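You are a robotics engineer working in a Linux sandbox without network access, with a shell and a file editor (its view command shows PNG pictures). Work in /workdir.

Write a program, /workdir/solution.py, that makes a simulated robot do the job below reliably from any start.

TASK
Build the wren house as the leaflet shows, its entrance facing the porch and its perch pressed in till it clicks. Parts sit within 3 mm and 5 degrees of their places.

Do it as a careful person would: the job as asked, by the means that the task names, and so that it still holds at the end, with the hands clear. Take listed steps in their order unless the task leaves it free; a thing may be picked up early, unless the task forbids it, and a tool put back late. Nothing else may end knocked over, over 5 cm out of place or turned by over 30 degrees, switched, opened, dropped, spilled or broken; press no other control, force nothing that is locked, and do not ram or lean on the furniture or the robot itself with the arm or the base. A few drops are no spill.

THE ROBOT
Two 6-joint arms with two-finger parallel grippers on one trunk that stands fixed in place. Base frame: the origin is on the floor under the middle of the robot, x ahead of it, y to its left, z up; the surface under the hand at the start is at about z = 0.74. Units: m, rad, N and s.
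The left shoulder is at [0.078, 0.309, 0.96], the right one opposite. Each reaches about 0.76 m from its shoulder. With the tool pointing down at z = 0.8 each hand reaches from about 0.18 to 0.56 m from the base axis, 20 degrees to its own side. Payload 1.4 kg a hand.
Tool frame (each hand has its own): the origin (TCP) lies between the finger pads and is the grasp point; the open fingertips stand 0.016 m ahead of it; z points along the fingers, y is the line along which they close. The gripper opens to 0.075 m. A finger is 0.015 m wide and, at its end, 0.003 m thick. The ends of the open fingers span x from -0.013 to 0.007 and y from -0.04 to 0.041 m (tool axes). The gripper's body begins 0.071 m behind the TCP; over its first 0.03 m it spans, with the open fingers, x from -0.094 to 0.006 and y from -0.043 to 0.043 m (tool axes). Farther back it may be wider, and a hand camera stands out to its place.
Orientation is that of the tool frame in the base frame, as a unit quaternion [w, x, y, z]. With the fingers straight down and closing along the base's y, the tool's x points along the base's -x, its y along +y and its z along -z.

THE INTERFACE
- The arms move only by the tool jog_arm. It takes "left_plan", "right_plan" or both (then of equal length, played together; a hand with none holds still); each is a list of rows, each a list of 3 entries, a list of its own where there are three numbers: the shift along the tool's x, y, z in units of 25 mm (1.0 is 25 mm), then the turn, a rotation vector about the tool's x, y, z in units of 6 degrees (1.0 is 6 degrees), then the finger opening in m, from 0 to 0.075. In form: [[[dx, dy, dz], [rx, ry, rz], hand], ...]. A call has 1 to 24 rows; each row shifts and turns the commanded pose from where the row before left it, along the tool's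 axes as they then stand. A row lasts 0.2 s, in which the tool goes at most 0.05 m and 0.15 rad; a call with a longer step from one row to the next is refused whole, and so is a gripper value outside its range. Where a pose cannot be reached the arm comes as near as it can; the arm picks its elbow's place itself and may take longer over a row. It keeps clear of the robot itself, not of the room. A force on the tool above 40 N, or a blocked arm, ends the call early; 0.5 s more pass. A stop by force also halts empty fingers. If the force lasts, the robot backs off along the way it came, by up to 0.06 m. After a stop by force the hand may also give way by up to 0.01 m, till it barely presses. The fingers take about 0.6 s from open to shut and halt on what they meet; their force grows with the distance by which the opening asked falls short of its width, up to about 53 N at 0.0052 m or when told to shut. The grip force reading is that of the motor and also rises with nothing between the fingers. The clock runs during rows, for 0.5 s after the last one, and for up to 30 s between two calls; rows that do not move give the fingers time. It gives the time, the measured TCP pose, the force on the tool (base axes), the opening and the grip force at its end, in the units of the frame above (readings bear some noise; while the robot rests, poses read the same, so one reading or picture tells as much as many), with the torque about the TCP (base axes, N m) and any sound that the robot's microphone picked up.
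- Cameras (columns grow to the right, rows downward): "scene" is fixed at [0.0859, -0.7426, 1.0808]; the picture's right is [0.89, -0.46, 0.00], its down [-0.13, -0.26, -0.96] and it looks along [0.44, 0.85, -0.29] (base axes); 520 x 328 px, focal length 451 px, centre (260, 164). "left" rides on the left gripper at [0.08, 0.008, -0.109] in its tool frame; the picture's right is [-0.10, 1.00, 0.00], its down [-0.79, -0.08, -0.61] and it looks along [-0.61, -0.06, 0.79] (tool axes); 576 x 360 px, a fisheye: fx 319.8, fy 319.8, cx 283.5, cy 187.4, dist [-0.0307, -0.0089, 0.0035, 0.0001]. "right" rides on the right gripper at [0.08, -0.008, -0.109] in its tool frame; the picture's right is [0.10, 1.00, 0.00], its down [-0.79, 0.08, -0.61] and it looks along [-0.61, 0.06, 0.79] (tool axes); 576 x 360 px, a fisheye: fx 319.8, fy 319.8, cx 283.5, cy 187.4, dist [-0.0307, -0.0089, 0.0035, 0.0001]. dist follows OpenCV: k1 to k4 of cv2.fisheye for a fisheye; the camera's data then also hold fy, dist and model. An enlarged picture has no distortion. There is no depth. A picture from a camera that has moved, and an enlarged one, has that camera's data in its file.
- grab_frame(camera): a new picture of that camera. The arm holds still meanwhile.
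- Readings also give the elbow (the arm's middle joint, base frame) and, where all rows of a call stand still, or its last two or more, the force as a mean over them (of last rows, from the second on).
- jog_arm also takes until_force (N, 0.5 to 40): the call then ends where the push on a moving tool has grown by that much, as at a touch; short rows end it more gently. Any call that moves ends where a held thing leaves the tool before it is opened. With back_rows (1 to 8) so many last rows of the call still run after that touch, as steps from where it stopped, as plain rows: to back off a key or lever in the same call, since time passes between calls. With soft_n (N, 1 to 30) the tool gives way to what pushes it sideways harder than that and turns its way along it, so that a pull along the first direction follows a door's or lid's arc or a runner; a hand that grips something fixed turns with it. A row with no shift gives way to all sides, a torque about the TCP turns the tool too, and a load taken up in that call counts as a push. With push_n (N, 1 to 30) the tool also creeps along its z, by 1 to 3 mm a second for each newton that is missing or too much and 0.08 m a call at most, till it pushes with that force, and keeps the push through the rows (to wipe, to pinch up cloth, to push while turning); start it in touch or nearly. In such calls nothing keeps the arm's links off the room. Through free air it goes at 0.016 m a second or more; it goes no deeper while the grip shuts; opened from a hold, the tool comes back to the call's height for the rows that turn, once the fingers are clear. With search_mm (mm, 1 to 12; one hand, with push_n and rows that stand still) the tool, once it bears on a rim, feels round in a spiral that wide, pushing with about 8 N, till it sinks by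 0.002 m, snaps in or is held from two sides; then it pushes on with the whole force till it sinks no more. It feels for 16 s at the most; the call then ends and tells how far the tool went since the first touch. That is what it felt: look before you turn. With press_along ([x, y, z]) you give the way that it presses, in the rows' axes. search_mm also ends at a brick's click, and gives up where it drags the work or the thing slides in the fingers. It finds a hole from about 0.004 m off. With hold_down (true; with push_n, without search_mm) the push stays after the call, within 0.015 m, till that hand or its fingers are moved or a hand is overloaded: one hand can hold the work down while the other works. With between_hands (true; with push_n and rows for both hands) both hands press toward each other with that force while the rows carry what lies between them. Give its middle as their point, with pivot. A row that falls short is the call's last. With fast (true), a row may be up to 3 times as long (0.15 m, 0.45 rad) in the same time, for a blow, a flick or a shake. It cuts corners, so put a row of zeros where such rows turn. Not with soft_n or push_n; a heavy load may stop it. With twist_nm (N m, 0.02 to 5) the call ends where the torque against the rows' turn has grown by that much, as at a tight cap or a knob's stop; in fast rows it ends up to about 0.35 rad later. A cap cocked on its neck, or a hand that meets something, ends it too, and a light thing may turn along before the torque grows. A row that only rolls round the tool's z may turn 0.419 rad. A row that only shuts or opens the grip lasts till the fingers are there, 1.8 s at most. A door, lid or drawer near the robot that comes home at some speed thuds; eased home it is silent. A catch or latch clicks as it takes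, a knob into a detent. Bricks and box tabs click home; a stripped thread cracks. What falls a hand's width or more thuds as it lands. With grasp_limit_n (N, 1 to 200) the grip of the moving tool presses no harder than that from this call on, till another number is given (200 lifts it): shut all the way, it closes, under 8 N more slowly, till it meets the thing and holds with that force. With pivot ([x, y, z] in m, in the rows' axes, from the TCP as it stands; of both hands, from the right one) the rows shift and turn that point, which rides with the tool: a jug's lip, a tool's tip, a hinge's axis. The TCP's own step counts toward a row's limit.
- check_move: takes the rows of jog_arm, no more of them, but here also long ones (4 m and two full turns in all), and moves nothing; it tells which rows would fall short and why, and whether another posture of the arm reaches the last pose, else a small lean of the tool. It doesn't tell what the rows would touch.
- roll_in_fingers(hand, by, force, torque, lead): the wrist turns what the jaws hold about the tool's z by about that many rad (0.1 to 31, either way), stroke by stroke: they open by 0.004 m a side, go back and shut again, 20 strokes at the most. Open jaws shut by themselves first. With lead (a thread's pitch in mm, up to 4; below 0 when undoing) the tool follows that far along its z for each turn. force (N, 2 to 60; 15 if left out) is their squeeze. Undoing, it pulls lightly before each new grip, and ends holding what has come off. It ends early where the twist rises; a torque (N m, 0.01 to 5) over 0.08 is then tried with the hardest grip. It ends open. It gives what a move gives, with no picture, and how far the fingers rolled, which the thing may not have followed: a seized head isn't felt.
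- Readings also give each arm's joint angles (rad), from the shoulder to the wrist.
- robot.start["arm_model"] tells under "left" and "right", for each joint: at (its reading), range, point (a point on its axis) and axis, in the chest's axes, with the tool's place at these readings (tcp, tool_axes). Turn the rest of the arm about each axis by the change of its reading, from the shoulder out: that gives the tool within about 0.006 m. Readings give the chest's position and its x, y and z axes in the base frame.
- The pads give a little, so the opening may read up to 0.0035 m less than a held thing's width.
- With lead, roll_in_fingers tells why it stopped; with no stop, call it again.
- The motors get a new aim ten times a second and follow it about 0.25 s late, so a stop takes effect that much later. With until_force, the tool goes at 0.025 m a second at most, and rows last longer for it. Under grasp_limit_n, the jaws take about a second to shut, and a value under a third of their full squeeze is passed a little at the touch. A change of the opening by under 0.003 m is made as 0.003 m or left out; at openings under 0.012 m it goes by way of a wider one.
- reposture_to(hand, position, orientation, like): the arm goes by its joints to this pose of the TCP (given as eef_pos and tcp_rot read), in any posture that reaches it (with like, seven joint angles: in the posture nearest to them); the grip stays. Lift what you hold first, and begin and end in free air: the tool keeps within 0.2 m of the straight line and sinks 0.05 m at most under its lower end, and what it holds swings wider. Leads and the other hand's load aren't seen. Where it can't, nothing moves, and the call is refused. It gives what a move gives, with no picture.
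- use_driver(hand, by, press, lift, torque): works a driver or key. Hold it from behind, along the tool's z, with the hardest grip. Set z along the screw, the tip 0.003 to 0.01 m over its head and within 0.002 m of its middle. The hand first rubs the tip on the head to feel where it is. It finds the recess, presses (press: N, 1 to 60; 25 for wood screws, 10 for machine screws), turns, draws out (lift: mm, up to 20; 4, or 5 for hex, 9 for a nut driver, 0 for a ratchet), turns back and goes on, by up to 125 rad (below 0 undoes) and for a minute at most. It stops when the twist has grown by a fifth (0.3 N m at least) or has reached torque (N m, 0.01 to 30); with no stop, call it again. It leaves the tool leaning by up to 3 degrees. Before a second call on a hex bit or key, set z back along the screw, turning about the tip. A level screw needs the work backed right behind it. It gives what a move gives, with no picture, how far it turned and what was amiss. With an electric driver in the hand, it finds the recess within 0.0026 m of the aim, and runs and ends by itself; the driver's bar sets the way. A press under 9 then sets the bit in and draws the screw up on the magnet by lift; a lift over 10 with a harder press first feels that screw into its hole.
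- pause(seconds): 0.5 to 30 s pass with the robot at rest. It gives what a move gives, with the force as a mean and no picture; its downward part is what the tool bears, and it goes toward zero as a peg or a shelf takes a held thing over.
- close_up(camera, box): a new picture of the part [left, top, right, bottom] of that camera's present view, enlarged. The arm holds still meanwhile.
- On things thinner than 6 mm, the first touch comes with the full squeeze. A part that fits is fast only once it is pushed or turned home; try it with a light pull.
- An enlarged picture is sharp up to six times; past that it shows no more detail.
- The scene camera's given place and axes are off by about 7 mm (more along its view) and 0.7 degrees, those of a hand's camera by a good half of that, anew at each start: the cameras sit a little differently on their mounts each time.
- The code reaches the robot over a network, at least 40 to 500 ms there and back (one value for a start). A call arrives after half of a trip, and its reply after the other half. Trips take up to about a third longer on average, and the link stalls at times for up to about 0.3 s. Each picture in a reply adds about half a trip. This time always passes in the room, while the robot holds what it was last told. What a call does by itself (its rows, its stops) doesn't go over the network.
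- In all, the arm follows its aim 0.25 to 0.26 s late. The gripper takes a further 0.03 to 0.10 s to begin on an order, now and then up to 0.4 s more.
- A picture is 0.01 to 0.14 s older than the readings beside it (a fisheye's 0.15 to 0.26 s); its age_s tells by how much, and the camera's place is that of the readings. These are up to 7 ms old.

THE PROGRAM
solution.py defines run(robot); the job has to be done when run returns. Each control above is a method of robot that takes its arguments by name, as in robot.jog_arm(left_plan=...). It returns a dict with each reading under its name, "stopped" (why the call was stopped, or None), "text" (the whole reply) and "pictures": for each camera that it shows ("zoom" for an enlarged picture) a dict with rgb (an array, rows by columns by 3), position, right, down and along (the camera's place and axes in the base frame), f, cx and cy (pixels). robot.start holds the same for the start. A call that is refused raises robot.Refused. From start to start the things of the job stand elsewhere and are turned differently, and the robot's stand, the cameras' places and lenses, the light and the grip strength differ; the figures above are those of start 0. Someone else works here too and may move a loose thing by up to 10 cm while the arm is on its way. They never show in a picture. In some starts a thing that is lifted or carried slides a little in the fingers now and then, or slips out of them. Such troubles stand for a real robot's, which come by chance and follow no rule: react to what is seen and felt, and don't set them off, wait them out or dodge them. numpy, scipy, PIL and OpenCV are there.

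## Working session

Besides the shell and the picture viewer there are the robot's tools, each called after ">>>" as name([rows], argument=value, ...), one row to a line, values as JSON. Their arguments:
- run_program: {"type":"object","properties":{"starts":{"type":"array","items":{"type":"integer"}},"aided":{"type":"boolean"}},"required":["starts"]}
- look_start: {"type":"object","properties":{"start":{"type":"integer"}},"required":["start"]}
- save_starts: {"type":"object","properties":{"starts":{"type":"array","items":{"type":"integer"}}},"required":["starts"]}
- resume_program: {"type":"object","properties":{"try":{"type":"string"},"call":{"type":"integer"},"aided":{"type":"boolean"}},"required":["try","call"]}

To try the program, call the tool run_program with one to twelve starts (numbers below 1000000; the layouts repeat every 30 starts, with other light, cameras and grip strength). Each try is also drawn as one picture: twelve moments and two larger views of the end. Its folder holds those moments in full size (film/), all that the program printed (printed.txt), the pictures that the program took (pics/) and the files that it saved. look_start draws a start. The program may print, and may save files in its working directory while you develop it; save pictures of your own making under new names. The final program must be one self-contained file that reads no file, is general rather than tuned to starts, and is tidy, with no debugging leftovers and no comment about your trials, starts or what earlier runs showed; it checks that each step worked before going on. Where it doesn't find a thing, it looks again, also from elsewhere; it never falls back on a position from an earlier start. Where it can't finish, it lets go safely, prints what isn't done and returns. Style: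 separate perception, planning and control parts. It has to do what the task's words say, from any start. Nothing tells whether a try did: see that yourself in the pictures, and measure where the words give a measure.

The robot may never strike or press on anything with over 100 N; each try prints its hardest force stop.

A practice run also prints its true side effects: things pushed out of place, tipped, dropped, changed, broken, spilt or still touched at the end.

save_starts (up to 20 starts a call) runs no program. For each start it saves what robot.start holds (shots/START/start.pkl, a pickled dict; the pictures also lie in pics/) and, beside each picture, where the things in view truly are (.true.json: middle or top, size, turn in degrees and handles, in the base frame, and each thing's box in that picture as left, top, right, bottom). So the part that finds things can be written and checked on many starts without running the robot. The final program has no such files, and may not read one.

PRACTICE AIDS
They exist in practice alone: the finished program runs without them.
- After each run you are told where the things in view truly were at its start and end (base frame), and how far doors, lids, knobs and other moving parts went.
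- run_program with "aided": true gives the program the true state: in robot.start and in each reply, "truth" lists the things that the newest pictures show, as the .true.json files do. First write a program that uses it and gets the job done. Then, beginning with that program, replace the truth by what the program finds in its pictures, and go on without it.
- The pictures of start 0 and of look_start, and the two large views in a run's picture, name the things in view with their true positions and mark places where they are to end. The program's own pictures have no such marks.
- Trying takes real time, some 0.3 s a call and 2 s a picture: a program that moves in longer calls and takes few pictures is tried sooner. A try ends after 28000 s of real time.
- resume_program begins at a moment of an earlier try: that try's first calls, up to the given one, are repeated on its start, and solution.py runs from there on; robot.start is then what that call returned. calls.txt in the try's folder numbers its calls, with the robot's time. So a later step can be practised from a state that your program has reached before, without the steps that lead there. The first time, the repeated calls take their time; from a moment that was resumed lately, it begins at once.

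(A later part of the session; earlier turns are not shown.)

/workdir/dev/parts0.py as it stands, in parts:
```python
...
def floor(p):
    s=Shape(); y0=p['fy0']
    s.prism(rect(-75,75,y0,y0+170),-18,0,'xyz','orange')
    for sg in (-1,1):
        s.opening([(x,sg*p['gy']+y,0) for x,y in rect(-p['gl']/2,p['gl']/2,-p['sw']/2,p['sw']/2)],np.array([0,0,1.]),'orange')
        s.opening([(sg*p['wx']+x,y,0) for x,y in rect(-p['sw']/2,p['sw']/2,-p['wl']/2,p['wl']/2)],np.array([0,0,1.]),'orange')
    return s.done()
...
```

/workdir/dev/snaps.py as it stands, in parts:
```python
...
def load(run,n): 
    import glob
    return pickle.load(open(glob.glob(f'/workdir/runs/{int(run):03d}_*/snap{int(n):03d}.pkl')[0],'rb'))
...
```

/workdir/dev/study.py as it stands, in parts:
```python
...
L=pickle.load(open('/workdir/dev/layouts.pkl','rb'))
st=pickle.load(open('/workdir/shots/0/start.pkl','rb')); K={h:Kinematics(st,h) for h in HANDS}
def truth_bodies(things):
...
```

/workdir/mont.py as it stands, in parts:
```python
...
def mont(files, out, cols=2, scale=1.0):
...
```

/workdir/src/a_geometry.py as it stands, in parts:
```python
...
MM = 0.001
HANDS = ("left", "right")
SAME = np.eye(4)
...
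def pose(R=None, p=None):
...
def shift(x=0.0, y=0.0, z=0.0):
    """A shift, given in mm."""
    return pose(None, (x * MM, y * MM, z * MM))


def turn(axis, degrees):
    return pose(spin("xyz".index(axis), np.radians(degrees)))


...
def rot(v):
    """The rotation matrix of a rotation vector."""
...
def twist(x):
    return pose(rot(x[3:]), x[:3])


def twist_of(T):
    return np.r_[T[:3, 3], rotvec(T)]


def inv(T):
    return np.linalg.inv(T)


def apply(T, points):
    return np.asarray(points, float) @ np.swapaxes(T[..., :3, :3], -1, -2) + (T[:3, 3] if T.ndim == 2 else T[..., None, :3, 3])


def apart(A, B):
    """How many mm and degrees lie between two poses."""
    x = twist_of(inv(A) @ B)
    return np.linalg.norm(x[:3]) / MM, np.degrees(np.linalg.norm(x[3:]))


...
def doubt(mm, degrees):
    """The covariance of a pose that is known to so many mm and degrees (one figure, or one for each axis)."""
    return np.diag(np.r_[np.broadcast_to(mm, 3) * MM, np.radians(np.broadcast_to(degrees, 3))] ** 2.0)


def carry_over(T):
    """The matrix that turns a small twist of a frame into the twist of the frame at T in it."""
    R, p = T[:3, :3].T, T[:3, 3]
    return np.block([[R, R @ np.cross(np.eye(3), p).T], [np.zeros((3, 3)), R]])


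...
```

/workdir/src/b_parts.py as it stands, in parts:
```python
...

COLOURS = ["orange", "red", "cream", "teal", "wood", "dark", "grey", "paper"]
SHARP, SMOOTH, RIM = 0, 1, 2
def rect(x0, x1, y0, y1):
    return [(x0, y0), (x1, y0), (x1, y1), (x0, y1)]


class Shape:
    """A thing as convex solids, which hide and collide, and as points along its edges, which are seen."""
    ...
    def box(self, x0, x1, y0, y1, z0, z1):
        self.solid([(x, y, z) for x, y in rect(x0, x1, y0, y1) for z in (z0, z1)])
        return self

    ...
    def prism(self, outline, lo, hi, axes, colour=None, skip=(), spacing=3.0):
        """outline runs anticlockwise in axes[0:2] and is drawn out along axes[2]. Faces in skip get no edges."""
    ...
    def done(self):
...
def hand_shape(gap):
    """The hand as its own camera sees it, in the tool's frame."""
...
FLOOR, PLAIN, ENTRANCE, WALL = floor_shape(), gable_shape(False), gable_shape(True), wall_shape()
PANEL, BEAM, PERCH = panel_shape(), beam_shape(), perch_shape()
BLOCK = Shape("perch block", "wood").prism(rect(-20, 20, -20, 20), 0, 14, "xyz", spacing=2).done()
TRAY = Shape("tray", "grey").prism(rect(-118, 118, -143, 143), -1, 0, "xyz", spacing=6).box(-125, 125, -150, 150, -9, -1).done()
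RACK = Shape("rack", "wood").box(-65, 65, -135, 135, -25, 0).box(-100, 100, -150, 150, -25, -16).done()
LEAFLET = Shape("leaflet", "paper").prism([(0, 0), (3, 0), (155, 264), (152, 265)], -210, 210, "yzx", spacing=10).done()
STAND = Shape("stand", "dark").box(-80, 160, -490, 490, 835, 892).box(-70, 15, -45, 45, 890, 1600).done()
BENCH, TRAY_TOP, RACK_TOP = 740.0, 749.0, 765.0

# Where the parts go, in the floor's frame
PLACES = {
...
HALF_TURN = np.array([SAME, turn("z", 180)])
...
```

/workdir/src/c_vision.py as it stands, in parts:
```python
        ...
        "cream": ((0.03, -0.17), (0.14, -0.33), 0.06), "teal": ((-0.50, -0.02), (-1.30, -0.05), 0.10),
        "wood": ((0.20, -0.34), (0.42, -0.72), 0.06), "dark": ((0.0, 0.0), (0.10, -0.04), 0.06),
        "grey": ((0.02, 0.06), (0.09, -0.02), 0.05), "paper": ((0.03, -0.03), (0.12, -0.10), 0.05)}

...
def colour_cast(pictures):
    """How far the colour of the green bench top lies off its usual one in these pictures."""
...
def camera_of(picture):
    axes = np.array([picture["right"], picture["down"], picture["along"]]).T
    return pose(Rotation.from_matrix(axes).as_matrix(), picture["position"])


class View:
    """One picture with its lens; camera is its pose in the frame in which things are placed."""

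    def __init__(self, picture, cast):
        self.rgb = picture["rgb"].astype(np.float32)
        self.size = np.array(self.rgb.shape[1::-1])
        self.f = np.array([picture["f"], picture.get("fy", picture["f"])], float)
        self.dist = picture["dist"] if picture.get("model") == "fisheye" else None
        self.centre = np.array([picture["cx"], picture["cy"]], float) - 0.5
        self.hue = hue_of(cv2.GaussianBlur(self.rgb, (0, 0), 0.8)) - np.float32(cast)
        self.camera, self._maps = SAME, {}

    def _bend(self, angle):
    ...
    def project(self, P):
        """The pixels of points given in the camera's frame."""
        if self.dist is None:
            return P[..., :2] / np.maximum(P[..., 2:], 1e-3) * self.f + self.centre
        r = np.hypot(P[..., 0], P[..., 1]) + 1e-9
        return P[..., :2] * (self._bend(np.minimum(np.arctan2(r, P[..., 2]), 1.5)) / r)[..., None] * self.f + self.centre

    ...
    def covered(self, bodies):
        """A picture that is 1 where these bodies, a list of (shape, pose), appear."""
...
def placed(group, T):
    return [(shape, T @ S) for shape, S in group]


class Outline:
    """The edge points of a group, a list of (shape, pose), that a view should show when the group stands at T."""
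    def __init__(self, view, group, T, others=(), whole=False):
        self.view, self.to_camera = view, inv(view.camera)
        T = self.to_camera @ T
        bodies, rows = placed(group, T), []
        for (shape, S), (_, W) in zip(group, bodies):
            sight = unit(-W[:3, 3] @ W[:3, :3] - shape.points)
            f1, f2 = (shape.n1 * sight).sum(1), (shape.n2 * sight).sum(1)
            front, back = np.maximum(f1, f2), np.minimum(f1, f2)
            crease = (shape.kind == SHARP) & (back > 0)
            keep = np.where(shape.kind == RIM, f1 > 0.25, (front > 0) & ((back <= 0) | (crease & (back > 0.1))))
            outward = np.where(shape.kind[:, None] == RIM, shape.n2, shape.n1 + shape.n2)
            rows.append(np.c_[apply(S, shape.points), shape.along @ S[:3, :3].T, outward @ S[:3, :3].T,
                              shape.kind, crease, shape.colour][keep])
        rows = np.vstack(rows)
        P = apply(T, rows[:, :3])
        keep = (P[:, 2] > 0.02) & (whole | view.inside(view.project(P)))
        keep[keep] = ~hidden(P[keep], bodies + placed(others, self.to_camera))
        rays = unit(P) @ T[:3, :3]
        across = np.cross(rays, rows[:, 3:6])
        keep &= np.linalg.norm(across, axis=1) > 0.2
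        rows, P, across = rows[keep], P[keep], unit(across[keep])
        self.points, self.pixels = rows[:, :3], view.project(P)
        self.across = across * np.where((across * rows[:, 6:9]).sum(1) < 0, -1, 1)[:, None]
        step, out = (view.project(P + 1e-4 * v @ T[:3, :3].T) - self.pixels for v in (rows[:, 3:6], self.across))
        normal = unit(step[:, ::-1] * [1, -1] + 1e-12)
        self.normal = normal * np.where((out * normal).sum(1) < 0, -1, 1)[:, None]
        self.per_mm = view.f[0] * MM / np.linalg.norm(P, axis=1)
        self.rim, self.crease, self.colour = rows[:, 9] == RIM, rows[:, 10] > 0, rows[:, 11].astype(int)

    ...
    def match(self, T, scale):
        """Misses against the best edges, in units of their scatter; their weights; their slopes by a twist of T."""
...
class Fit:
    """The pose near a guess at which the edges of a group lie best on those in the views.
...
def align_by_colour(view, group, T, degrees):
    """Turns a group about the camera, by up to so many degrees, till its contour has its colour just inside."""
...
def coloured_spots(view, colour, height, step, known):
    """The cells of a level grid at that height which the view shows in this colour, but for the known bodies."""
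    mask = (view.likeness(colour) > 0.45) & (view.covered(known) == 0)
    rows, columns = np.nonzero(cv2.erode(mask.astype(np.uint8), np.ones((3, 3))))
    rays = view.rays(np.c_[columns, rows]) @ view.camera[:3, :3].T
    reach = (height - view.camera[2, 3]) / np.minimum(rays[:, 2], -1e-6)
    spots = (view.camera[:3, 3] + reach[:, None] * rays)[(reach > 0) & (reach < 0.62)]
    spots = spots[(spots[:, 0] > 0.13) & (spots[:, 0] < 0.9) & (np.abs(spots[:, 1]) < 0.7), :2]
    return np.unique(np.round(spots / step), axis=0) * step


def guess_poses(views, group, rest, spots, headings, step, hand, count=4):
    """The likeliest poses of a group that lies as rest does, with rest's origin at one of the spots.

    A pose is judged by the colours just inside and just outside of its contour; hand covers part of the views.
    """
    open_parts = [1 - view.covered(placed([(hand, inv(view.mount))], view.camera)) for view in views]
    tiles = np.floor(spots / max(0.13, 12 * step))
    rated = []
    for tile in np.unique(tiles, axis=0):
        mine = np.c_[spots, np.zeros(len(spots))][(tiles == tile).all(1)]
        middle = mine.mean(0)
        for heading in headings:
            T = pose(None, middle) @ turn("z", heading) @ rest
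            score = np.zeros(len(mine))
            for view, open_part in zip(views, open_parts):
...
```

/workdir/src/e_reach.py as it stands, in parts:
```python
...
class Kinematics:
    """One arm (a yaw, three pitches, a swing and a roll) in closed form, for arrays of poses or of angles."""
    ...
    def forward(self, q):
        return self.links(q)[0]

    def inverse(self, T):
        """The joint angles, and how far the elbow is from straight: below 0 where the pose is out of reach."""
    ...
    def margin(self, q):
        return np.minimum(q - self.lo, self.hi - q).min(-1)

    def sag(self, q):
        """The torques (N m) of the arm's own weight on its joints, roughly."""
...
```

View /tmp/m.png

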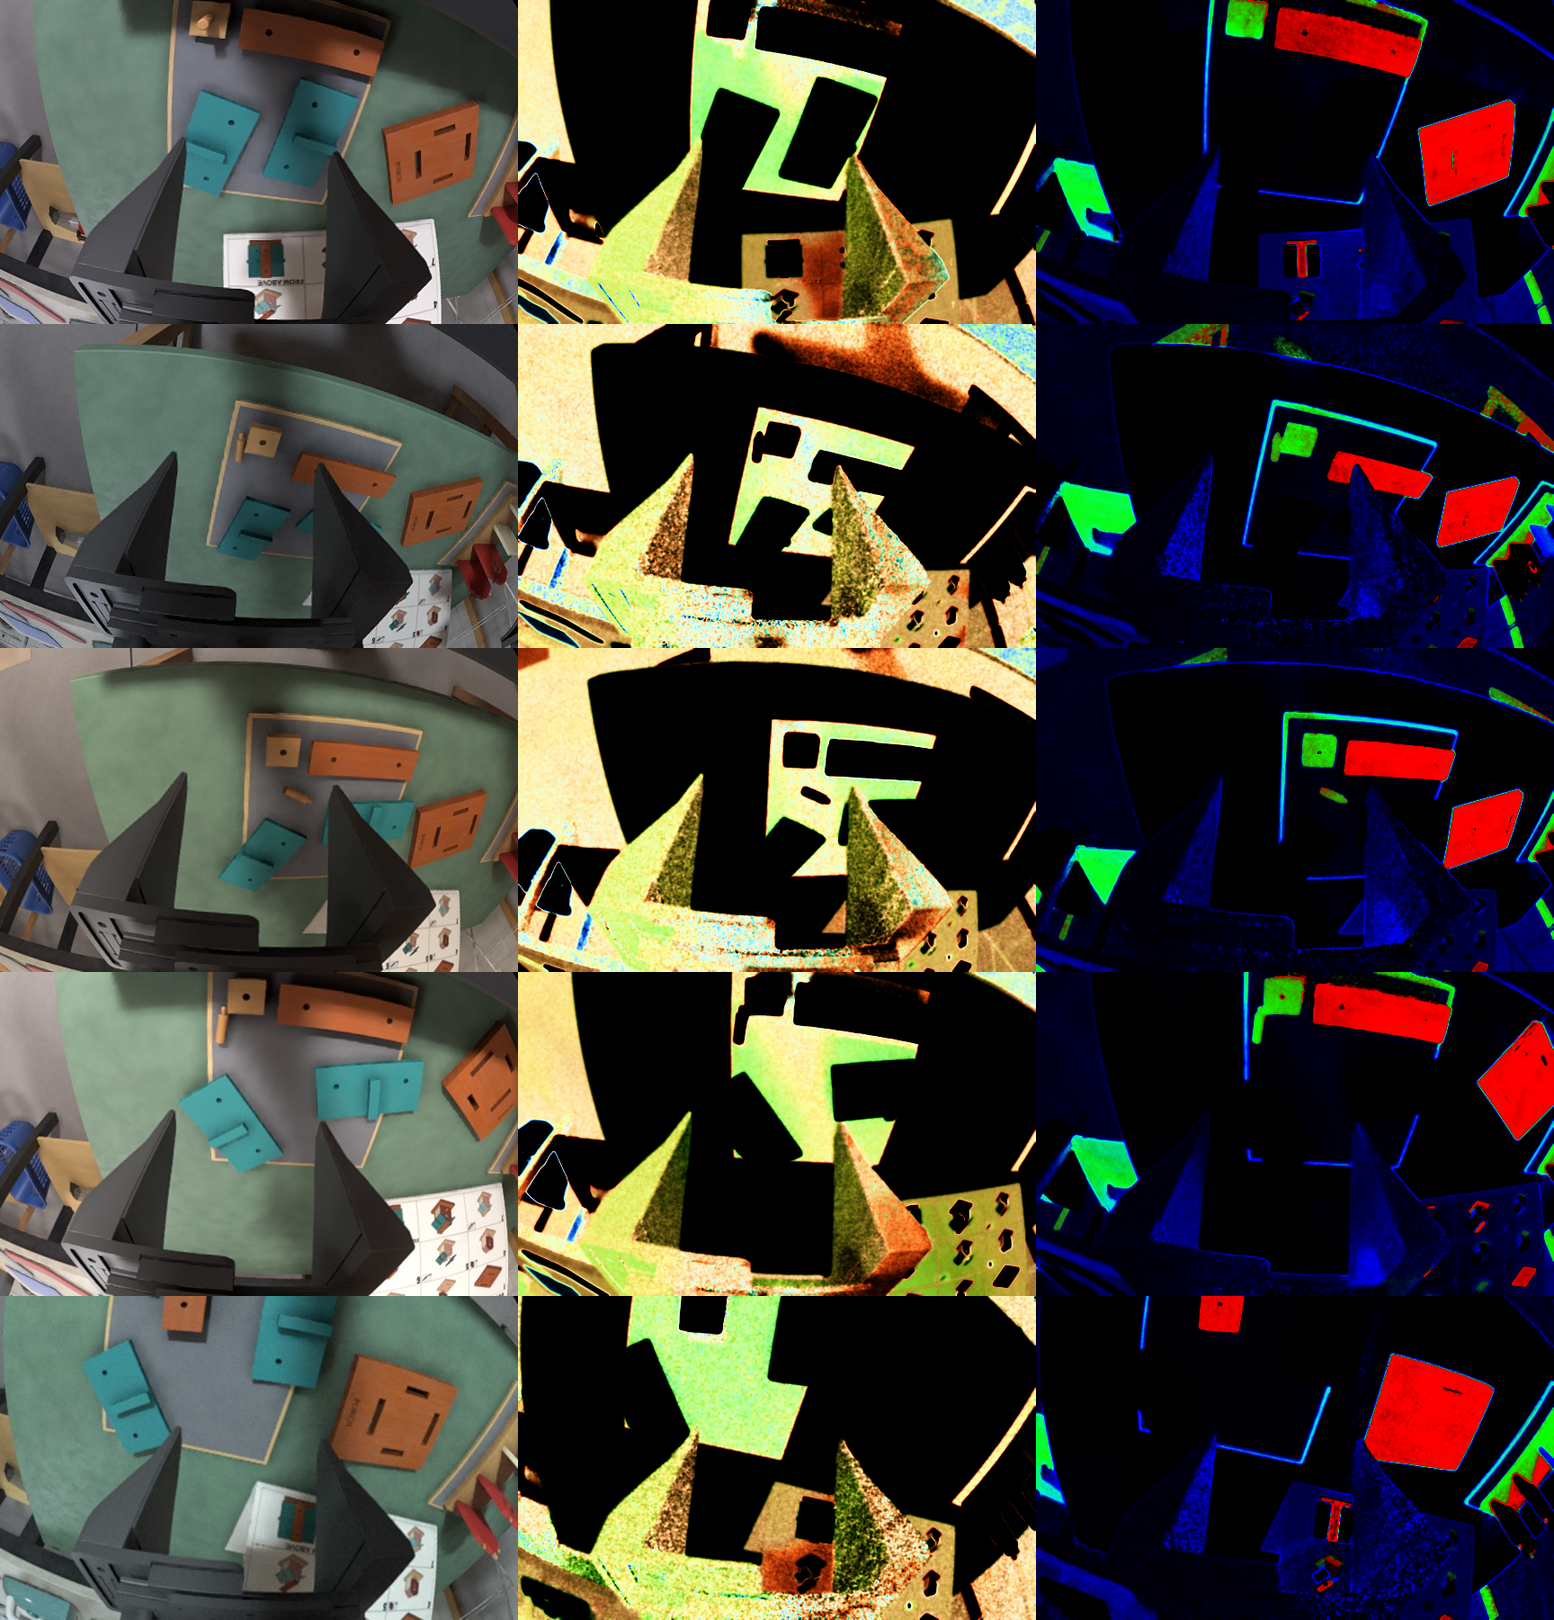

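```bash
cd /workdir/src; python3 - <<'E'
import re
s=open('b_parts.py').read()
s=s.replace('"wood", "dark", "grey", "paper"]','"wood", "grey"]').replace('"dark")','"grey")').replace('"paper")','"grey")')
s=s.replace('''RACK = Shape("rack", "wood").box(-65, 65, -135, 135, -25, 0).box(-100, 100, -150, 150, -25, -16).done()''',
'''RACK = Shape("rack", "wood").prism(rect(-60, 60, -135, 135), -16, 0, "xyz", spacing=8).box(-100, 100, -150, 150, -25, -16).done()''')
s=s.replace('''# Where the parts go''','''# Where the boards stand in the rack, and the perch's block on the tray
RACK_SLOTS = [(WALL, shift(0, -105)), (WALL, shift(0, -35)), (ENTRANCE, shift(0, 40)), (PLAIN, shift(0, 110))]
BLOCK_SPOT = shift(85, -103)

# How things lie on a level surface at z = 0; the first is the usual one
RESTS = {FLOOR: [shift(z=18)], PANEL: [SAME], BEAM: [SAME], PERCH: [shift(z=6), shift(z=14) @ turn("y", 90)],
         RACK: [shift(z=25)], TRAY: [shift(z=9)], LEAFLET: [SAME]}
RESTS.update({board: [SAME, shift(z=5) @ turn("x", 90), shift(z=5) @ turn("x", -90)] for board in (PLAIN, ENTRANCE, WALL)})

# Where the parts go''')
open('b_parts.py','w').write(s)
s=open('c_vision.py').read()
s=s.replace('''"dark": ((0.0, 0.0), (0.10, -0.04), 0.06),
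        "grey": ((0.02, 0.06), (0.09, -0.02), 0.05), "paper": ((0.03, -0.03), (0.12, -0.10), 0.05)}''','''"grey": ((0.0, 0.03), (0.15, -0.11), 0.06)}''')
s=s.replace('''"wood": ((0.20, -0.34), (0.42, -0.72), 0.06)''','''"wood": ((0.22, -0.36), (0.50, -0.78), 0.065)''')
s=s.replace('''def guess_poses(views, group, rest, spots, headings, step, hand, count=4):''','''def guess_poses(views, group, rest, spots, headings, step, count=4):''')
s=s.replace('''just outside of its contour; hand covers part of the views.''','''just outside of its contour.''')
s=s.replace('''    open_parts = [1 - view.covered(placed([(hand, inv(view.mount))], view.camera)) for view in views]
''','''    open_parts = [1 - view.covered(view.own_hand()) for view in views]
''')
s=s.replace('''    """One picture with its lens; camera is its pose in the frame in which things are placed."""

    def __init__(self, picture, cast):''','''    """One picture of a hand's camera, taken at the joint angles q with the fingers gap apart.

    camera and tool are the poses of these two in the base frame, as far as they are known.
    """

    def __init__(self, picture, cast, hand, q, gap):''')
s=s.replace('''        self.camera, self._maps = SAME, {}
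''','''        self.hand, self.q, self.fingers = hand, q, hand_shape(gap)
        self.camera, self.tool, self._maps = SAME, None, {}

    def own_hand(self):
        return [] if self.tool is None else [(self.fingers, self.tool)]
''')
s=s.replace('placed(others, self.to_camera))','placed([*others, *([] if whole else view.own_hand())], self.to_camera))')
s=s.replace('(view.covered(known) == 0)','(view.covered(known + view.own_hand()) == 0)')
open('c_vision.py','w').write(s)
E
cat > d_scene.py <<'E'
from c_vision import *

# ======================================================================================================================
# Perception: where the things and the hands truly are
# ======================================================================================================================


class Thing:
    """A thing of the job. local is its pose in the frame of what it is on: None, another thing, or a hand's name."""

    def __init__(self, shape, on=None, local=None):
        self.shape, self.on, self.local, self.rows = shape, on, local, None

    @property
    def held(self):
        return self.on in HANDS


class Scene:
    """One Kalman filter for the errors of both arms' readings and for the poses of the things.

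    An arm's error has five parts: joint offsets, sag under the arm's weight, a small wander that is forgotten as
    the arm moves on, a shift of its base, and a twist of its tool.
    """

    OFFSET, SAG, WANDER, BASE, TOOL = slice(0, 6), slice(6, 12), slice(12, 18), slice(18, 21), slice(21, 27)
    USUAL_SAG = np.radians([0, 0.1, 0.15, 1.0, 1.0, 0])
    ARM_DOUBT = np.r_[np.radians([1.5, 1.5, 1.5, 2.5, 2.5, 2.5]), np.radians([0, 0.15, 0.2, 0.6, 0.6, 0]),
                      np.radians([0.06, 0.06, 0.08, 0.15, 0.15, 0.15]), np.array([2, 2, 4]) * MM,
                      np.array([1.5, 1.5, 1.5]) * MM, np.radians([0.4, 0.4, 0.4])]
    SIGHT_DOUBT = doubt(0.15, 0.08)
    SURPRISE = 40.0

    def __init__(self, arms, mounts):
        self.arms, self.mounts = arms, dict(mounts)
        self.house, self.rack, self.tray, self.leaflet = (Thing(shape) for shape in (FLOOR, RACK, TRAY, LEAFLET))
        self.parts = [Thing(shape, self.rack, slot) for shape, slot in RACK_SLOTS]
        self.parts += [Thing(shape) for shape in (PANEL, PANEL, BEAM, PERCH)]
        self.things = [self.house, self.rack, self.tray, self.leaflet, Thing(BLOCK, self.tray, BLOCK_SPOT)] + self.parts
        size = len(self.ARM_DOUBT)
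        self.arm_rows = {hand: np.arange(size) + k * size for k, hand in enumerate(HANDS)}
        for k, thing in enumerate(self.things):
            thing.rows = np.arange(6) + 2 * size + 6 * k
        self.covariance = np.diag(np.r_[self.ARM_DOUBT, self.ARM_DOUBT, np.ones(6 * len(self.things))] ** 2)
        self.errors = {hand: np.zeros(size) for hand in HANDS}
        for errors in self.errors.values():
            errors[self.SAG] = self.USUAL_SAG
        self.q = {}

    # ---- the arms

    def bias(self, hand, q):
        e = self.errors[hand]
        return e[self.OFFSET] + e[self.WANDER] + e[self.SAG] * self.arms[hand].sag(q)

    def tool(self, hand, q=None):
        """The true pose of a tool when its joints read q."""
        q, e = self.q[hand] if q is None else q, self.errors[hand]
        return pose(None, e[self.BASE]) @ self.arms[hand].forward(q + self.bias(hand, q)) @ twist(e[self.TOOL])

    def angles(self, hand, tools):
        """The readings at which a tool truly has these poses, and how many degrees they leave to the joints' ends."""
        e, arm = self.errors[hand], self.arms[hand]
        true, bend = arm.inverse(pose(None, -e[self.BASE]) @ tools @ inv(twist(e[self.TOOL])))
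        q = true - self.bias(hand, true - self.bias(hand, true))
        return q, np.degrees(np.minimum(np.minimum(arm.margin(q), arm.margin(true) + 0.03), bend))

    def arm_moved(self, hand, q):
        if hand in self.q:
            kept = np.exp(-np.linalg.norm(q - self.q[hand]) / 0.4)
            rows = self.arm_rows[hand][self.WANDER]
            self.errors[hand][self.WANDER] *= kept
            self.covariance[rows] *= kept
            self.covariance[:, rows] *= kept
            self.covariance[rows, rows] += (1 - kept ** 2) * self.ARM_DOUBT[self.WANDER] ** 2
        self.q[hand] = q

    def _tool_slopes(self, hand):
        """How the twist of a tool changes with each of its arm's errors."""
        q, arm = self.q[hand], self.arms[hand]
        true = q + self.bias(hand, q)
        T = arm.forward(true)
        joints = np.array([twist_of(D) for D in inv(T) @ arm.forward(true + 1e-6 * np.eye(6))]).T / 1e-6
        return np.c_[joints, joints * arm.sag(q), joints, np.r_[T[:3, :3].T, np.zeros((3, 3))], np.eye(6)]

    def place_views(self, views):
        for view in views:
            view.tool = self.tool(view.hand, view.q)
            view.camera = view.tool @ self.mounts[view.hand]

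    def find_fingers(self, view):
        """Measures how a camera sits on its hand from a picture of the open fingers; tells whether that worked."""
        group, given = [(view.fingers, SAME)], inv(self.mounts[view.hand])
        view.camera, view.tool = SAME, None
        fit = Fit([view], group, align_by_colour(view, group, given, 5.5), doubt(8, 0.4), reach=24, prior=given)
        if fit.share > 0.75:
            self.mounts[view.hand] = inv(fit.pose)
        return fit.share > 0.75

    # ---- the things

    def where(self, thing):
        if thing.on is None or thing.local is None:
            return thing.local
        frame = self.tool(thing.on) if thing.held else self.where(thing.on)
        return None if frame is None else frame @ thing.local

    def root(self, thing):
        return thing.on if isinstance(thing.on, Thing) else thing

    def group(self, thing):
        return [(thing.shape, SAME)] + [(other.shape, other.local) for other in self.things if other.on is thing]

    def bodies(self, *but):
        """(shape, pose) of all things whose place is known, but for these and what is on them."""
        found = [(thing.shape, self.where(thing)) for thing in self.things if thing not in but and thing.on not in but]
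        return [(shape, T) for shape, T in found if T is not None]

    def put(self, thing, on, T, covariance):
        """Gives a thing a new pose T in the base frame and forgets how it was tied to other estimates."""
        thing.on, thing.local = on, SAME
        thing.local = inv(self.where(thing)) @ T
        self.covariance[thing.rows] = 0
        self.covariance[:, thing.rows] = 0
        self.covariance[np.ix_(thing.rows, thing.rows)] = covariance

    def loosen(self, thing, covariance):
        self.covariance[np.ix_(thing.rows, thing.rows)] += covariance

    def lose(self, thing):
        thing.on, thing.local = None, None

    def _sight_slopes(self, hand, thing):
        """How a thing's twist, as a hand's camera sees it, changes with each number in the filter."""
        H = np.zeros((6, len(self.covariance)))
        H[:, thing.rows] = np.eye(6)
        T = self.where(thing)
        for arm, sign in ((hand, -1), (thing.on, 1)):
            if arm in HANDS:
                H[:, self.arm_rows[arm]] += sign * carry_over(inv(self.tool(arm)) @ T) @ self._tool_slopes(arm)
        return H

    def sight_doubt(self, hand, thing):
        H = self._sight_slopes(hand, thing)
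        return H @ self.covariance @ H.T + self.SIGHT_DOUBT

    def _weigh(self, hand, thing, fit):
        """The twist from a thing's expected pose to its likeliest one after a fit, and how surprising that is."""
        stiffness = np.linalg.inv(self.sight_doubt(hand, thing))
        seen = twist_of(inv(self.where(thing)) @ fit.pose)
        x = np.linalg.solve(stiffness + fit.information, fit.information @ seen + fit.pull)
        return x, x @ stiffness @ x + (x - seen) @ fit.information @ (x - seen) - 2 * fit.pull @ (x - seen)

    def _update(self, hand, thing, fit):
        H, stiffness = self._sight_slopes(hand, thing), np.linalg.inv(self.sight_doubt(hand, thing))
        gain = self.covariance @ H.T @ stiffness
        change = gain @ self._weigh(hand, thing, fit)[0]
        self.covariance -= gain @ (np.linalg.inv(stiffness) - np.linalg.inv(stiffness + fit.information)) @ gain.T
        self.covariance = (self.covariance + self.covariance.T) / 2
        for arm in HANDS:
            self.errors[arm] += change[self.arm_rows[arm]]
        for other in self.things:
            if other.local is not None and self.root(other) is other:
                other.local = other.local @ twist(change[other.rows])

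    def _accept(self, hand, thing, fit):
        """Takes a fit into the filter: as the thing where it was, else as lying elsewhere, else as at any angle."""
        if thing.local is not None and self._weigh(hand, thing, fit)[1] < self.SURPRISE:
            return self._update(hand, thing, fit)
        options = []
        for T in [] if thing.held else resting_poses(thing.shape, fit.pose):
            self.put(thing, None, T, level_doubt(T, (30, 30, 0.3), (0.15, 0.15, 15)))
            options.append((self._weigh(hand, thing, fit)[1], T))
        surprise, T = min(options, key=lambda option: option[0], default=(np.inf, None))
        if surprise < self.SURPRISE:
            self.put(thing, None, T, level_doubt(T, (30, 30, 0.3), (0.15, 0.15, 15)))
        else:
            self.put(thing, thing.on, fit.pose, doubt(10, 6))
        self._update(hand, thing, fit)

    def _fit(self, views, thing, guess, covariance):
        lever = thing.shape.radius * np.sqrt(np.trace(covariance[3:, 3:]))
        pixels = np.sqrt(np.trace(covariance[:3, :3]) + lever ** 2) * views[0].f[0] / np.linalg.norm(
            apply(guess, thing.shape.middle) - views[0].camera[:3, 3])
        return Fit(views, self.group(thing), guess, covariance, self.bodies(thing), reach=np.clip(2 * pixels, 7, 24))

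    def _begin(self, views):
        self.arm_moved(views[0].hand, views[0].q)
        self.place_views(views)

    def sight(self, views, thing, least=0.6, twins=False):
        """Measures a thing near where it is expected, in views from one camera pose. Gives the fit, or None."""
        thing = self.root(thing)
        if thing.local is None:
            return None
        self._begin(views)
        expected = self.where(thing)
        slack = doubt(1.5, 1) if thing.held else level_doubt(expected, (2, 2, 0.3), (0.2, 0.2, 1.5))
        covariance = self.sight_doubt(views[0].hand, thing) + slack
        guesses = [expected] + (twin_poses(thing.shape, expected) if twins else [])
        fit = max((self._fit(views, thing, guess, covariance) for guess in guesses), key=lambda f: f.merit)
        if fit.share < least or fit.count < 25:
            return None
        self._accept(views[0].hand, thing, fit)
        return fit

    def search(self, views, thing, rests):
        """Looks for a thing all over views from one camera pose, lying in one of these ways. Gives the fit, or None."""
        self._begin(views)
        group = self.group(thing)
        anchor, S = group[-1] if thing is self.rack else group[0]
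        known = [body for body in self.bodies(thing) if body[0].main_colour == anchor.main_colour or body[0] is LEAFLET]
        known = [body for body in known if body[0] is not RACK]
        step, guesses = anchor.radius / 10, []
        for rest in rests:
            rest = shift(z=BENCH if thing in (self.house, self.rack) else TRAY_TOP - 3) @ rest
            middle = apply(rest @ S, anchor.middle)
            spots = coloured_spots(views[0], anchor.main_colour, middle[2], step, known)
            if len(spots) > 12:
                rest = pose(None, -middle * [1, 1, 0]) @ rest
                headings = np.arange(0, 180 if thing.shape in (FLOOR, PANEL, BEAM) else 360, 12)
                guesses += guess_poses(views[:1], group, rest, spots, headings, step, 6 if anchor is PERCH else 3)
        if thing.shape is PERCH and self.tray.local is not None:
            guesses.append(self.tray.local @ BLOCK_SPOT @ RESTS[PERCH][1])
        fits = [self._fit(views, thing, T, level_doubt(T, (1.5 * step / MM, 1.5 * step / MM, 6), (2, 2, 8))) for T in guesses]
        fit = max(fits, key=lambda f: f.merit, default=None)
        if fit is None or fit.share < 0.4:
            return None
        fit = max([fit] + [self._fit(views, thing, T, level_doubt(T, 6, (2, 2, 4))) for T in twin_poses(thing.shape, fit.pose)],
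                  key=lambda f: f.merit)
        contour = sum((~Outline(view, group, fit.pose, whole=True).crease).sum() for view in views)
        if fit.share < 0.65 or fit.count < 0.45 * contour:
            return None
        self._accept(views[0].hand, thing, fit)
        return fit

    def search_wide(self, views, thing, xs, ys, headings):
        """Looks for the tray or the leaflet in views from several poses, none of which may show all of it."""
        self.place_views(views)
        spots = np.array([(x, y) for x in xs for y in ys])
        guesses = guess_poses(views, self.group(thing), shift(z=BENCH) @ RESTS[thing.shape][0], spots, headings, xs[1] - xs[0], 3)
        fits = [Fit(views, self.group(thing), G, level_doubt(G, (15, 15, 1), (0.3, 0.3, 5)), self.bodies(thing), reach=24)
                for T in guesses for G in [T] + twin_poses(thing.shape, T)]
        fit = max(fits, key=lambda f: f.count, default=None)
        if fit is None or fit.share < 0.3 or fit.count < 30:
            return None
        self.put(thing, None, fit.pose, level_doubt(fit.pose, (3, 3, 0.5), (0.2, 0.2, 1)))
        return fit


def level_doubt(T, mm, degrees):
    """doubt, with the figures given along the base's axes, for a thing at T."""
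    turned = np.kron(np.eye(2), T[:3, :3].T)
    return turned @ doubt(mm, degrees) @ turned.T


def twin_poses(shape, T):
    """The poses in which a shape looks much, but not quite, as at T."""
    middle = pose(None, shape.middle)
    turns = {FLOOR: (90, 180, 270), PANEL: (180,), PERCH: (180,), TRAY: (180,)}.get(shape, ())
    return [T @ middle @ turn("z", a) @ inv(middle) for a in turns]


def resting_poses(shape, T):
    """The poses near T in which a shape would lie squarely on the bench, the tray or the house's floor."""
    poses = []
    for rest in RESTS[shape]:
        up = T[:3, :3] @ rest[2, :3]
        if up[2] > np.cos(np.radians(10)):
            level = rot(np.cross(up, [0, 0, 1])) @ T[:3, :3]
            poses += [pose(level, np.r_[T[:2, 3], rest[2, 3] + height * MM])
                      for height in ((BENCH,) if shape in (FLOOR, RACK, TRAY) else (BENCH, TRAY_TOP, BENCH + 18))]
    return poses
E
cat > ../dev/dbg.py <<'E'
import sys; sys.path.insert(0,'/workdir/src'); sys.path.insert(0,'/workdir/dev')
import cv2,numpy as np,pickle,glob,time,snaps
from a_geometry import *
np.set_printoptions(precision=2,suppress=True,linewidth=200)
def draw(view,fits,scale=1.0):
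    im=cv2.resize(np.clip(view.rgb,0,255).astype(np.uint8),None,fx=scale,fy=scale,interpolation=cv2.INTER_CUBIC)
    for f in fits:
        if f is None: continue
        for o in f.outlines:
            if o.view is not view: continue
            miss,w,_=o.match(f.pose,0)
            px=view.project(apply(o.to_camera@f.pose,o.points))
            for p,m,ww,c in zip(px,miss,w,o.crease):
                ok=abs(m)<1.3 and ww>0.03
                if c and not ok: continue
                cv2.circle(im,tuple(np.round(((p+0.5)*scale-0.5)*16).astype(int)),12,(0,255,0) if ok else (255,0,255),-1,cv2.LINE_AA,4)
    return im
def mmdeg(x): return np.r_[x[:3]*1e3,np.degrees(x[3:])]
E
cat > ../dev/t_survey.py <<'E'
from dbg import *
from d_scene import *; from e_reach import Kinematics
import study
def read_pose(r,h): q=r[h+'_tcp_rot']; return pose(Rotation.from_quat(q[1:]+q[:1]).as_matrix(),r[h+'_eef_pos'])
ims=[]
for s in [int(a) for a in sys.argv[1:]]:
    t0=time.time(); d=f'/workdir/runs/012_start{s}'; st=pickle.load(open(d+'/start.pkl','rb'))
    rs=[pickle.load(open(f,'rb')) for f in sorted(glob.glob(d+'/snap*.pkl'))]
    arms={h:Kinematics(st,h) for h in HANDS}; X0={h:inv(read_pose(st,h))@camera_of(st['pictures'][h]) for h in HANDS}
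    sc=Scene(arms,X0); cast={h:colour_cast([r['pic'] for r in rs if r['cam']==h][:2]+[st['pictures'][h]]) for h in HANDS}
    V=[View(r['pic'],cast[r['cam']],r['cam'],arms[r['cam']].inverse(camera_of(r['pic'])@inv(X0[r['cam']]))[0],r['reading'][r['cam']+'_finger_gap']) for r in rs]
    for v in V: sc.arm_moved(v.hand,v.q)
    ff=[sc.find_fingers(v) for v,r in zip(V,rs) if r['tag']=='finger']
    V=[v for v,r in zip(V,rs) if r['tag']=='fish']; fits=[]; log=''
    for v in V:
        log+=' |'
        for th in [sc.house,sc.rack]+sc.parts[4:7]:
            if th is sc.rack and v.hand=='right': continue
            if th in sc.parts and v.hand=='left' and th.local is None: continue
            f=sc.sight([v],th); c='s'
            if f is None and (th.local is None or th is sc.house): f=sc.search([v],th,RESTS[th.shape][:1]); c='S'
            fits.append(f)
            if f: log+=' %s%s%.2f'%(c,th.shape.name[:2].upper() if th.shape is not PANEL else 'P',f.share)
    t1=time.time()
    f=sc.search_wide(V[:3],sc.tray,np.arange(0.27,0.58,0.014),np.arange(-0.4,0.0,0.014),np.arange(0,180,6)); fits.append(f); log+=' T%s'%(f and (round(f.share,2),f.count),)
    t2=time.time()
    f=sc.search_wide(V,sc.leaflet,np.arange(0.48,0.85,0.02),np.arange(-0.3,0.4,0.02),np.arange(-120,-59,6)); fits.append(f); log+=' L%s'%(f and (round(f.share,2),f.count),)
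    t3=time.time()
    for v in V[:3]:
        f=sc.search([v],sc.parts[7],RESTS[PERCH][:1]); fits.append(f); log+=' p%s'%(f and (round(f.share,2),f.count),)
        if f: break
    print(s,ff,log,'t %.1f %.1f %.1f %.1f'%(t1-t0,t2-t1,t3-t2,time.time()-t3))
    B=study.truth_bodies(study.L[s%30]); out=''
    for th in [sc.house,sc.rack,sc.tray]+sc.parts[4:]:
        if th.local is None: out+=f' {th.shape.name}:NONE'; continue
        e=min((mmdeg(twist_of(T@S@inv(sc.where(th)))*[0,0,0,1,1,1]+np.r_[(T@S)[:3,3]-sc.where(th)[:3,3],0,0,0]) for sh,T in B if sh is th.shape for S in (HALF_TURN if sh is BEAM else [SAME])),key=np.linalg.norm)
        out+=' %s:%s'%(th.shape.name[:2],np.round(e[[0,1,2,5]]).astype(int).tolist())
    print('    ',out)
    sc.place_views(V); ims+=[draw(v,fits) for v in V]
snaps.mont(ims[:18],'/tmp/m.png',3,1)
E
cd ../dev; python3 t_survey.py 32 40 58 30 33 35 39 47 49 52 56 57
```

```text
32 [True, True]  | SFL1.00 | sFL0.99 SP0.99 SP0.96 | sFL1.00 sP0.95 sP0.93 SRI1.00 | sFL0.93 sP0.95 sP0.94 sRI0.92 | sFL0.91 SRA0.92 | sFL1.00 sRA0.92 sP0.97 sP0.93 sRI0.74 T(0.46, 167) L(0.91, 652) p(0.86, 103) t 2.6 1.1 0.9 0.7
      fl:[2, -3, 0, 0] ra:[6, -3, 0, -1] tr:[-27, 23, 0, -90] ro:[-3, -2, 0, -1] ro:[-1, -2, 0, 0] ri:[-1, 0, 0, -1] pe:[59, -668, 8, -6]
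40 [True, True]  | SP0.89 SP0.92 SRI0.96 | SFL0.99 | sFL0.66 | SFL0.99 sRI0.91 | SFL0.98 SRA0.94 sP0.81 sP0.96 sRI0.93 | sFL0.98 sRA0.92 sP0.95 sP0.96 sRI0.95 T(0.71, 327) L(0.72, 290) pNone p(0.74, 100) t 3.3 1.1 0.8 1.0
      fl:[5, -9, 0, -1] ra:[9, -11, 0, -1] tr:[-5, -6, -1, -1] ro:[0, -4, 0, -1] ro:[-4, -6, 0, -1] ri:[-1, -4, 0, -1] pe:[-371, 260, 0, -98]
58 [True, True]  | SFL1.00 SP0.92 SP0.89 SRI1.00 | sFL0.99 sP0.87 sP0.87 sRI1.00 | sFL1.00 sP0.86 sP0.90 sRI0.92 | sFL1.00 sP0.82 sRI0.90 | sFL0.99 SRA0.94 sP0.94 sP1.00 sRI0.81 | sFL0.99 sRA0.93 sP0.92 sP0.98 sRI0.86 T(0.6, 211) L(0.92, 449) p(0.99, 95) t 2.0 1.2 0.9 0.2
      fl:[-3, -3, 0, -1] ra:[-1, -5, 0, 0] tr:[-3, -6, 0, 1] ro:[-3, -3, 0, -1] ro:[-4, -4, 0, 0] ri:[-3, -3, 0, 0] pe:[-1, -19, 9, -85]
30 [False, True]  | SFL1.00 SP0.90 SP0.86 | sFL0.99 sP0.93 sP0.99 | SFL0.99 sP0.93 sP0.91 SRI1.00 | sFL0.92 SRA0.99 sP0.89 sP0.87 sRI0.93 | sFL0.99 sRA0.94 sP0.97 | sFL1.00 sRA0.89 sP0.96 sP0.96 sRI0.86 TNone L(0.81, 404) p(0.83, 122) t 2.1 1.1 0.8 0.3
      fl:[9, -2, 0, -1] ra:[11, -4, 0, -1] tray:NONE ro:[6, -2, 0, 0] ro:[3, -1, 0, 0] ri:[7, 0, 0, 0] pe:[112, -644, 9, 15]
33 [True, True]  | SFL0.99 SP0.98 | sFL0.98 sP0.91 SP0.89 SRI1.00 | sFL1.00 sP0.99 sP0.94 sRI0.99 | sFL0.92 SRA0.89 sP0.70 sP0.89 sRI0.93 | sFL0.98 sRA0.87 sP0.71 | sFL0.98 sRA0.83 sP0.76 sP0.90 sRI0.75 TNone L(0.73, 241) p(0.98, 130) t 2.0 1.1 0.8 0.4
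      fl:[0, -10, 0, -1] ra:[7, -11, 0, -1] tray:NONE ro:[-6, -10, 0, -1] ro:[-13, -6, 0, -1] ri:[-7, -6, 0, -2] pe:[-13, -4, 9, 0]
35 [True, True]  | SFL0.99 SP1.00 | sFL0.96 sP1.00 SP0.97 | sFL1.00 sP0.94 sP0.92 SRI1.00 | sP0.91 sP0.97 sRI0.92 | sFL0.97 SRA0.90 | sFL1.00 sRA0.95 sP0.93 sP0.99 TNone L(0.8, 543) p(0.9, 120) t 2.5 0.9 0.8 0.6
      fl:[-10, 2, 0, 1] ra:[-13, 0, 0, 1] tray:NONE ro:[-8, 3, 0, 1] ro:[-7, 4, 0, 1] ri:[-8, 2, 0, 0] pe:[30, -572, 9, -3]
39 [True, True]  | SFL0.98 SP0.95 SP0.99 | sFL0.78 sP0.95 sP0.93 | sFL1.00 sP0.91 sP0.90 SRI1.00 | sFL0.97 SRA0.95 sP0.83 sP0.89 sRI0.96 | sFL0.98 sRA0.94 | sFL0.99 sRA0.89 sP0.92 TNone L(0.91, 614) p(0.66, 81) t 2.1 0.9 0.8 0.5
      fl:[1, -2, 0, 0] ra:[-1, -2, 0, 0] tray:NONE ro:[-1, 2, 8, 0] ro:[1, -1, 1, 0] ri:[1, -2, 0, 0] pe:[138, -578, 9, 160]
47 [True, True]  | SFL1.00 SP0.94 | sFL0.97 sP0.94 | sFL1.00 sP0.95 SP0.94 SRI0.99 | sFL1.00 sP0.95 sP0.79 sRI0.92 | sFL0.95 SRA0.89 sP0.91 | sFL0.99 sRA0.90 sP0.88 sRI0.84 T(0.49, 162) L(0.81, 644) p(0.71, 95) t 2.1 1.2 0.9 0.7
      fl:[-13, 5, 0, 1] ra:[-16, 3, 0, 0] tr:[-34, 30, -1, 91] ro:[-11, 5, 0, 1] ro:[-10, 6, 0, 1] ri:[-11, 3, 0, 1] pe:[73, -378, 9, -83]
49 [True, True]  | SFL1.00 SP0.93 | sFL0.99 sP0.94 SP0.96 | sFL1.00 sP0.94 sP0.94 SRI0.92 | sFL0.99 SRA0.96 sP0.76 sP0.92 sRI0.92 | sFL1.00 sRA0.92 | sFL1.00 sRA0.87 sP0.85 sP0.91 T(0.73, 258) L(0.8, 508) p(0.77, 114) t 2.2 1.2 0.9 0.6
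      fl:[2, -3, 0, -1] ra:[3, -3, 0, -1] tr:[-1, -3, 0, 0] ro:[-1, -2, 0, -1] ro:[-3, -2, 0, 0] ri:[-2, 0, 0, -1] pe:[66, -637, 17, -124]
52 [True, True]  | SFL1.00 SP0.84 SP0.93 SRI0.98 | sFL0.99 sP0.89 sP0.78 sRI0.91 | sFL1.00 sP0.97 sP0.91 sRI1.00 | sFL1.00 sP0.97 sRI0.88 | sFL0.99 SRA0.96 sP0.93 sP0.74 sRI0.91 | sFL0.98 sRA0.89 sP0.94 sP0.85 sRI0.95 T(0.75, 386) L(0.87, 385) p(0.96, 110) t 2.6 1.2 0.8 0.2
      fl:[-6, 2, 0, 0] ra:[-7, 2, 0, 0] tr:[-3, -2, 0, 1] ro:[-7, 3, 1, 0] ro:[-5, 1, 0, 0] ri:[-6, 2, 0, 0] pe:[-9, 9, 9, 1]
56 [True, True]  | SFL0.99 SP0.98 | SFL0.95 sP0.85 SP1.00 | sFL0.98 sP0.68 sP0.88 SRI1.00 | sFL0.99 sP0.91 sRI0.82 | sFL0.69 SRA0.92 | sFL0.97 sRA0.93 sP0.68 sP0.87 sRI0.79 TNone L(0.55, 460) p(0.87, 114) t 2.5 1.0 0.9 0.6
      fl:[3, -1, 0, -1] ra:[8, -1, 0, -1] tray:NONE ro:[1, 1, -9, -1] ro:[-2, -1, -8, -1] ri:[-2, 2, -1, -1] pe:[160, -498, 9, -162]
57 [True, True]  | SFL1.00 | sFL1.00 SP0.98 SP0.89 | sFL1.00 sP0.92 sP0.92 SRI0.99 | sFL0.95 SRA0.95 sP0.89 sRI0.78 | sFL0.99 sRA0.93 sP0.89 sP0.93 | sFL1.00 sRA0.89 sP0.87 sP0.92 T(0.54, 118) L(0.83, 443) pNone p(0.68, 90) t 2.2 1.2 0.9 0.9
      fl:[1, 2, 0, 0] ra:[2, 2, 0, 0] tr:[190, -11, 0, -88] ro:[2, 3, 0, 0] ro:[2, 4, 0, 0] ri:[1, 5, 0, 0] pe:[-349, 249, 9, -34]
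```

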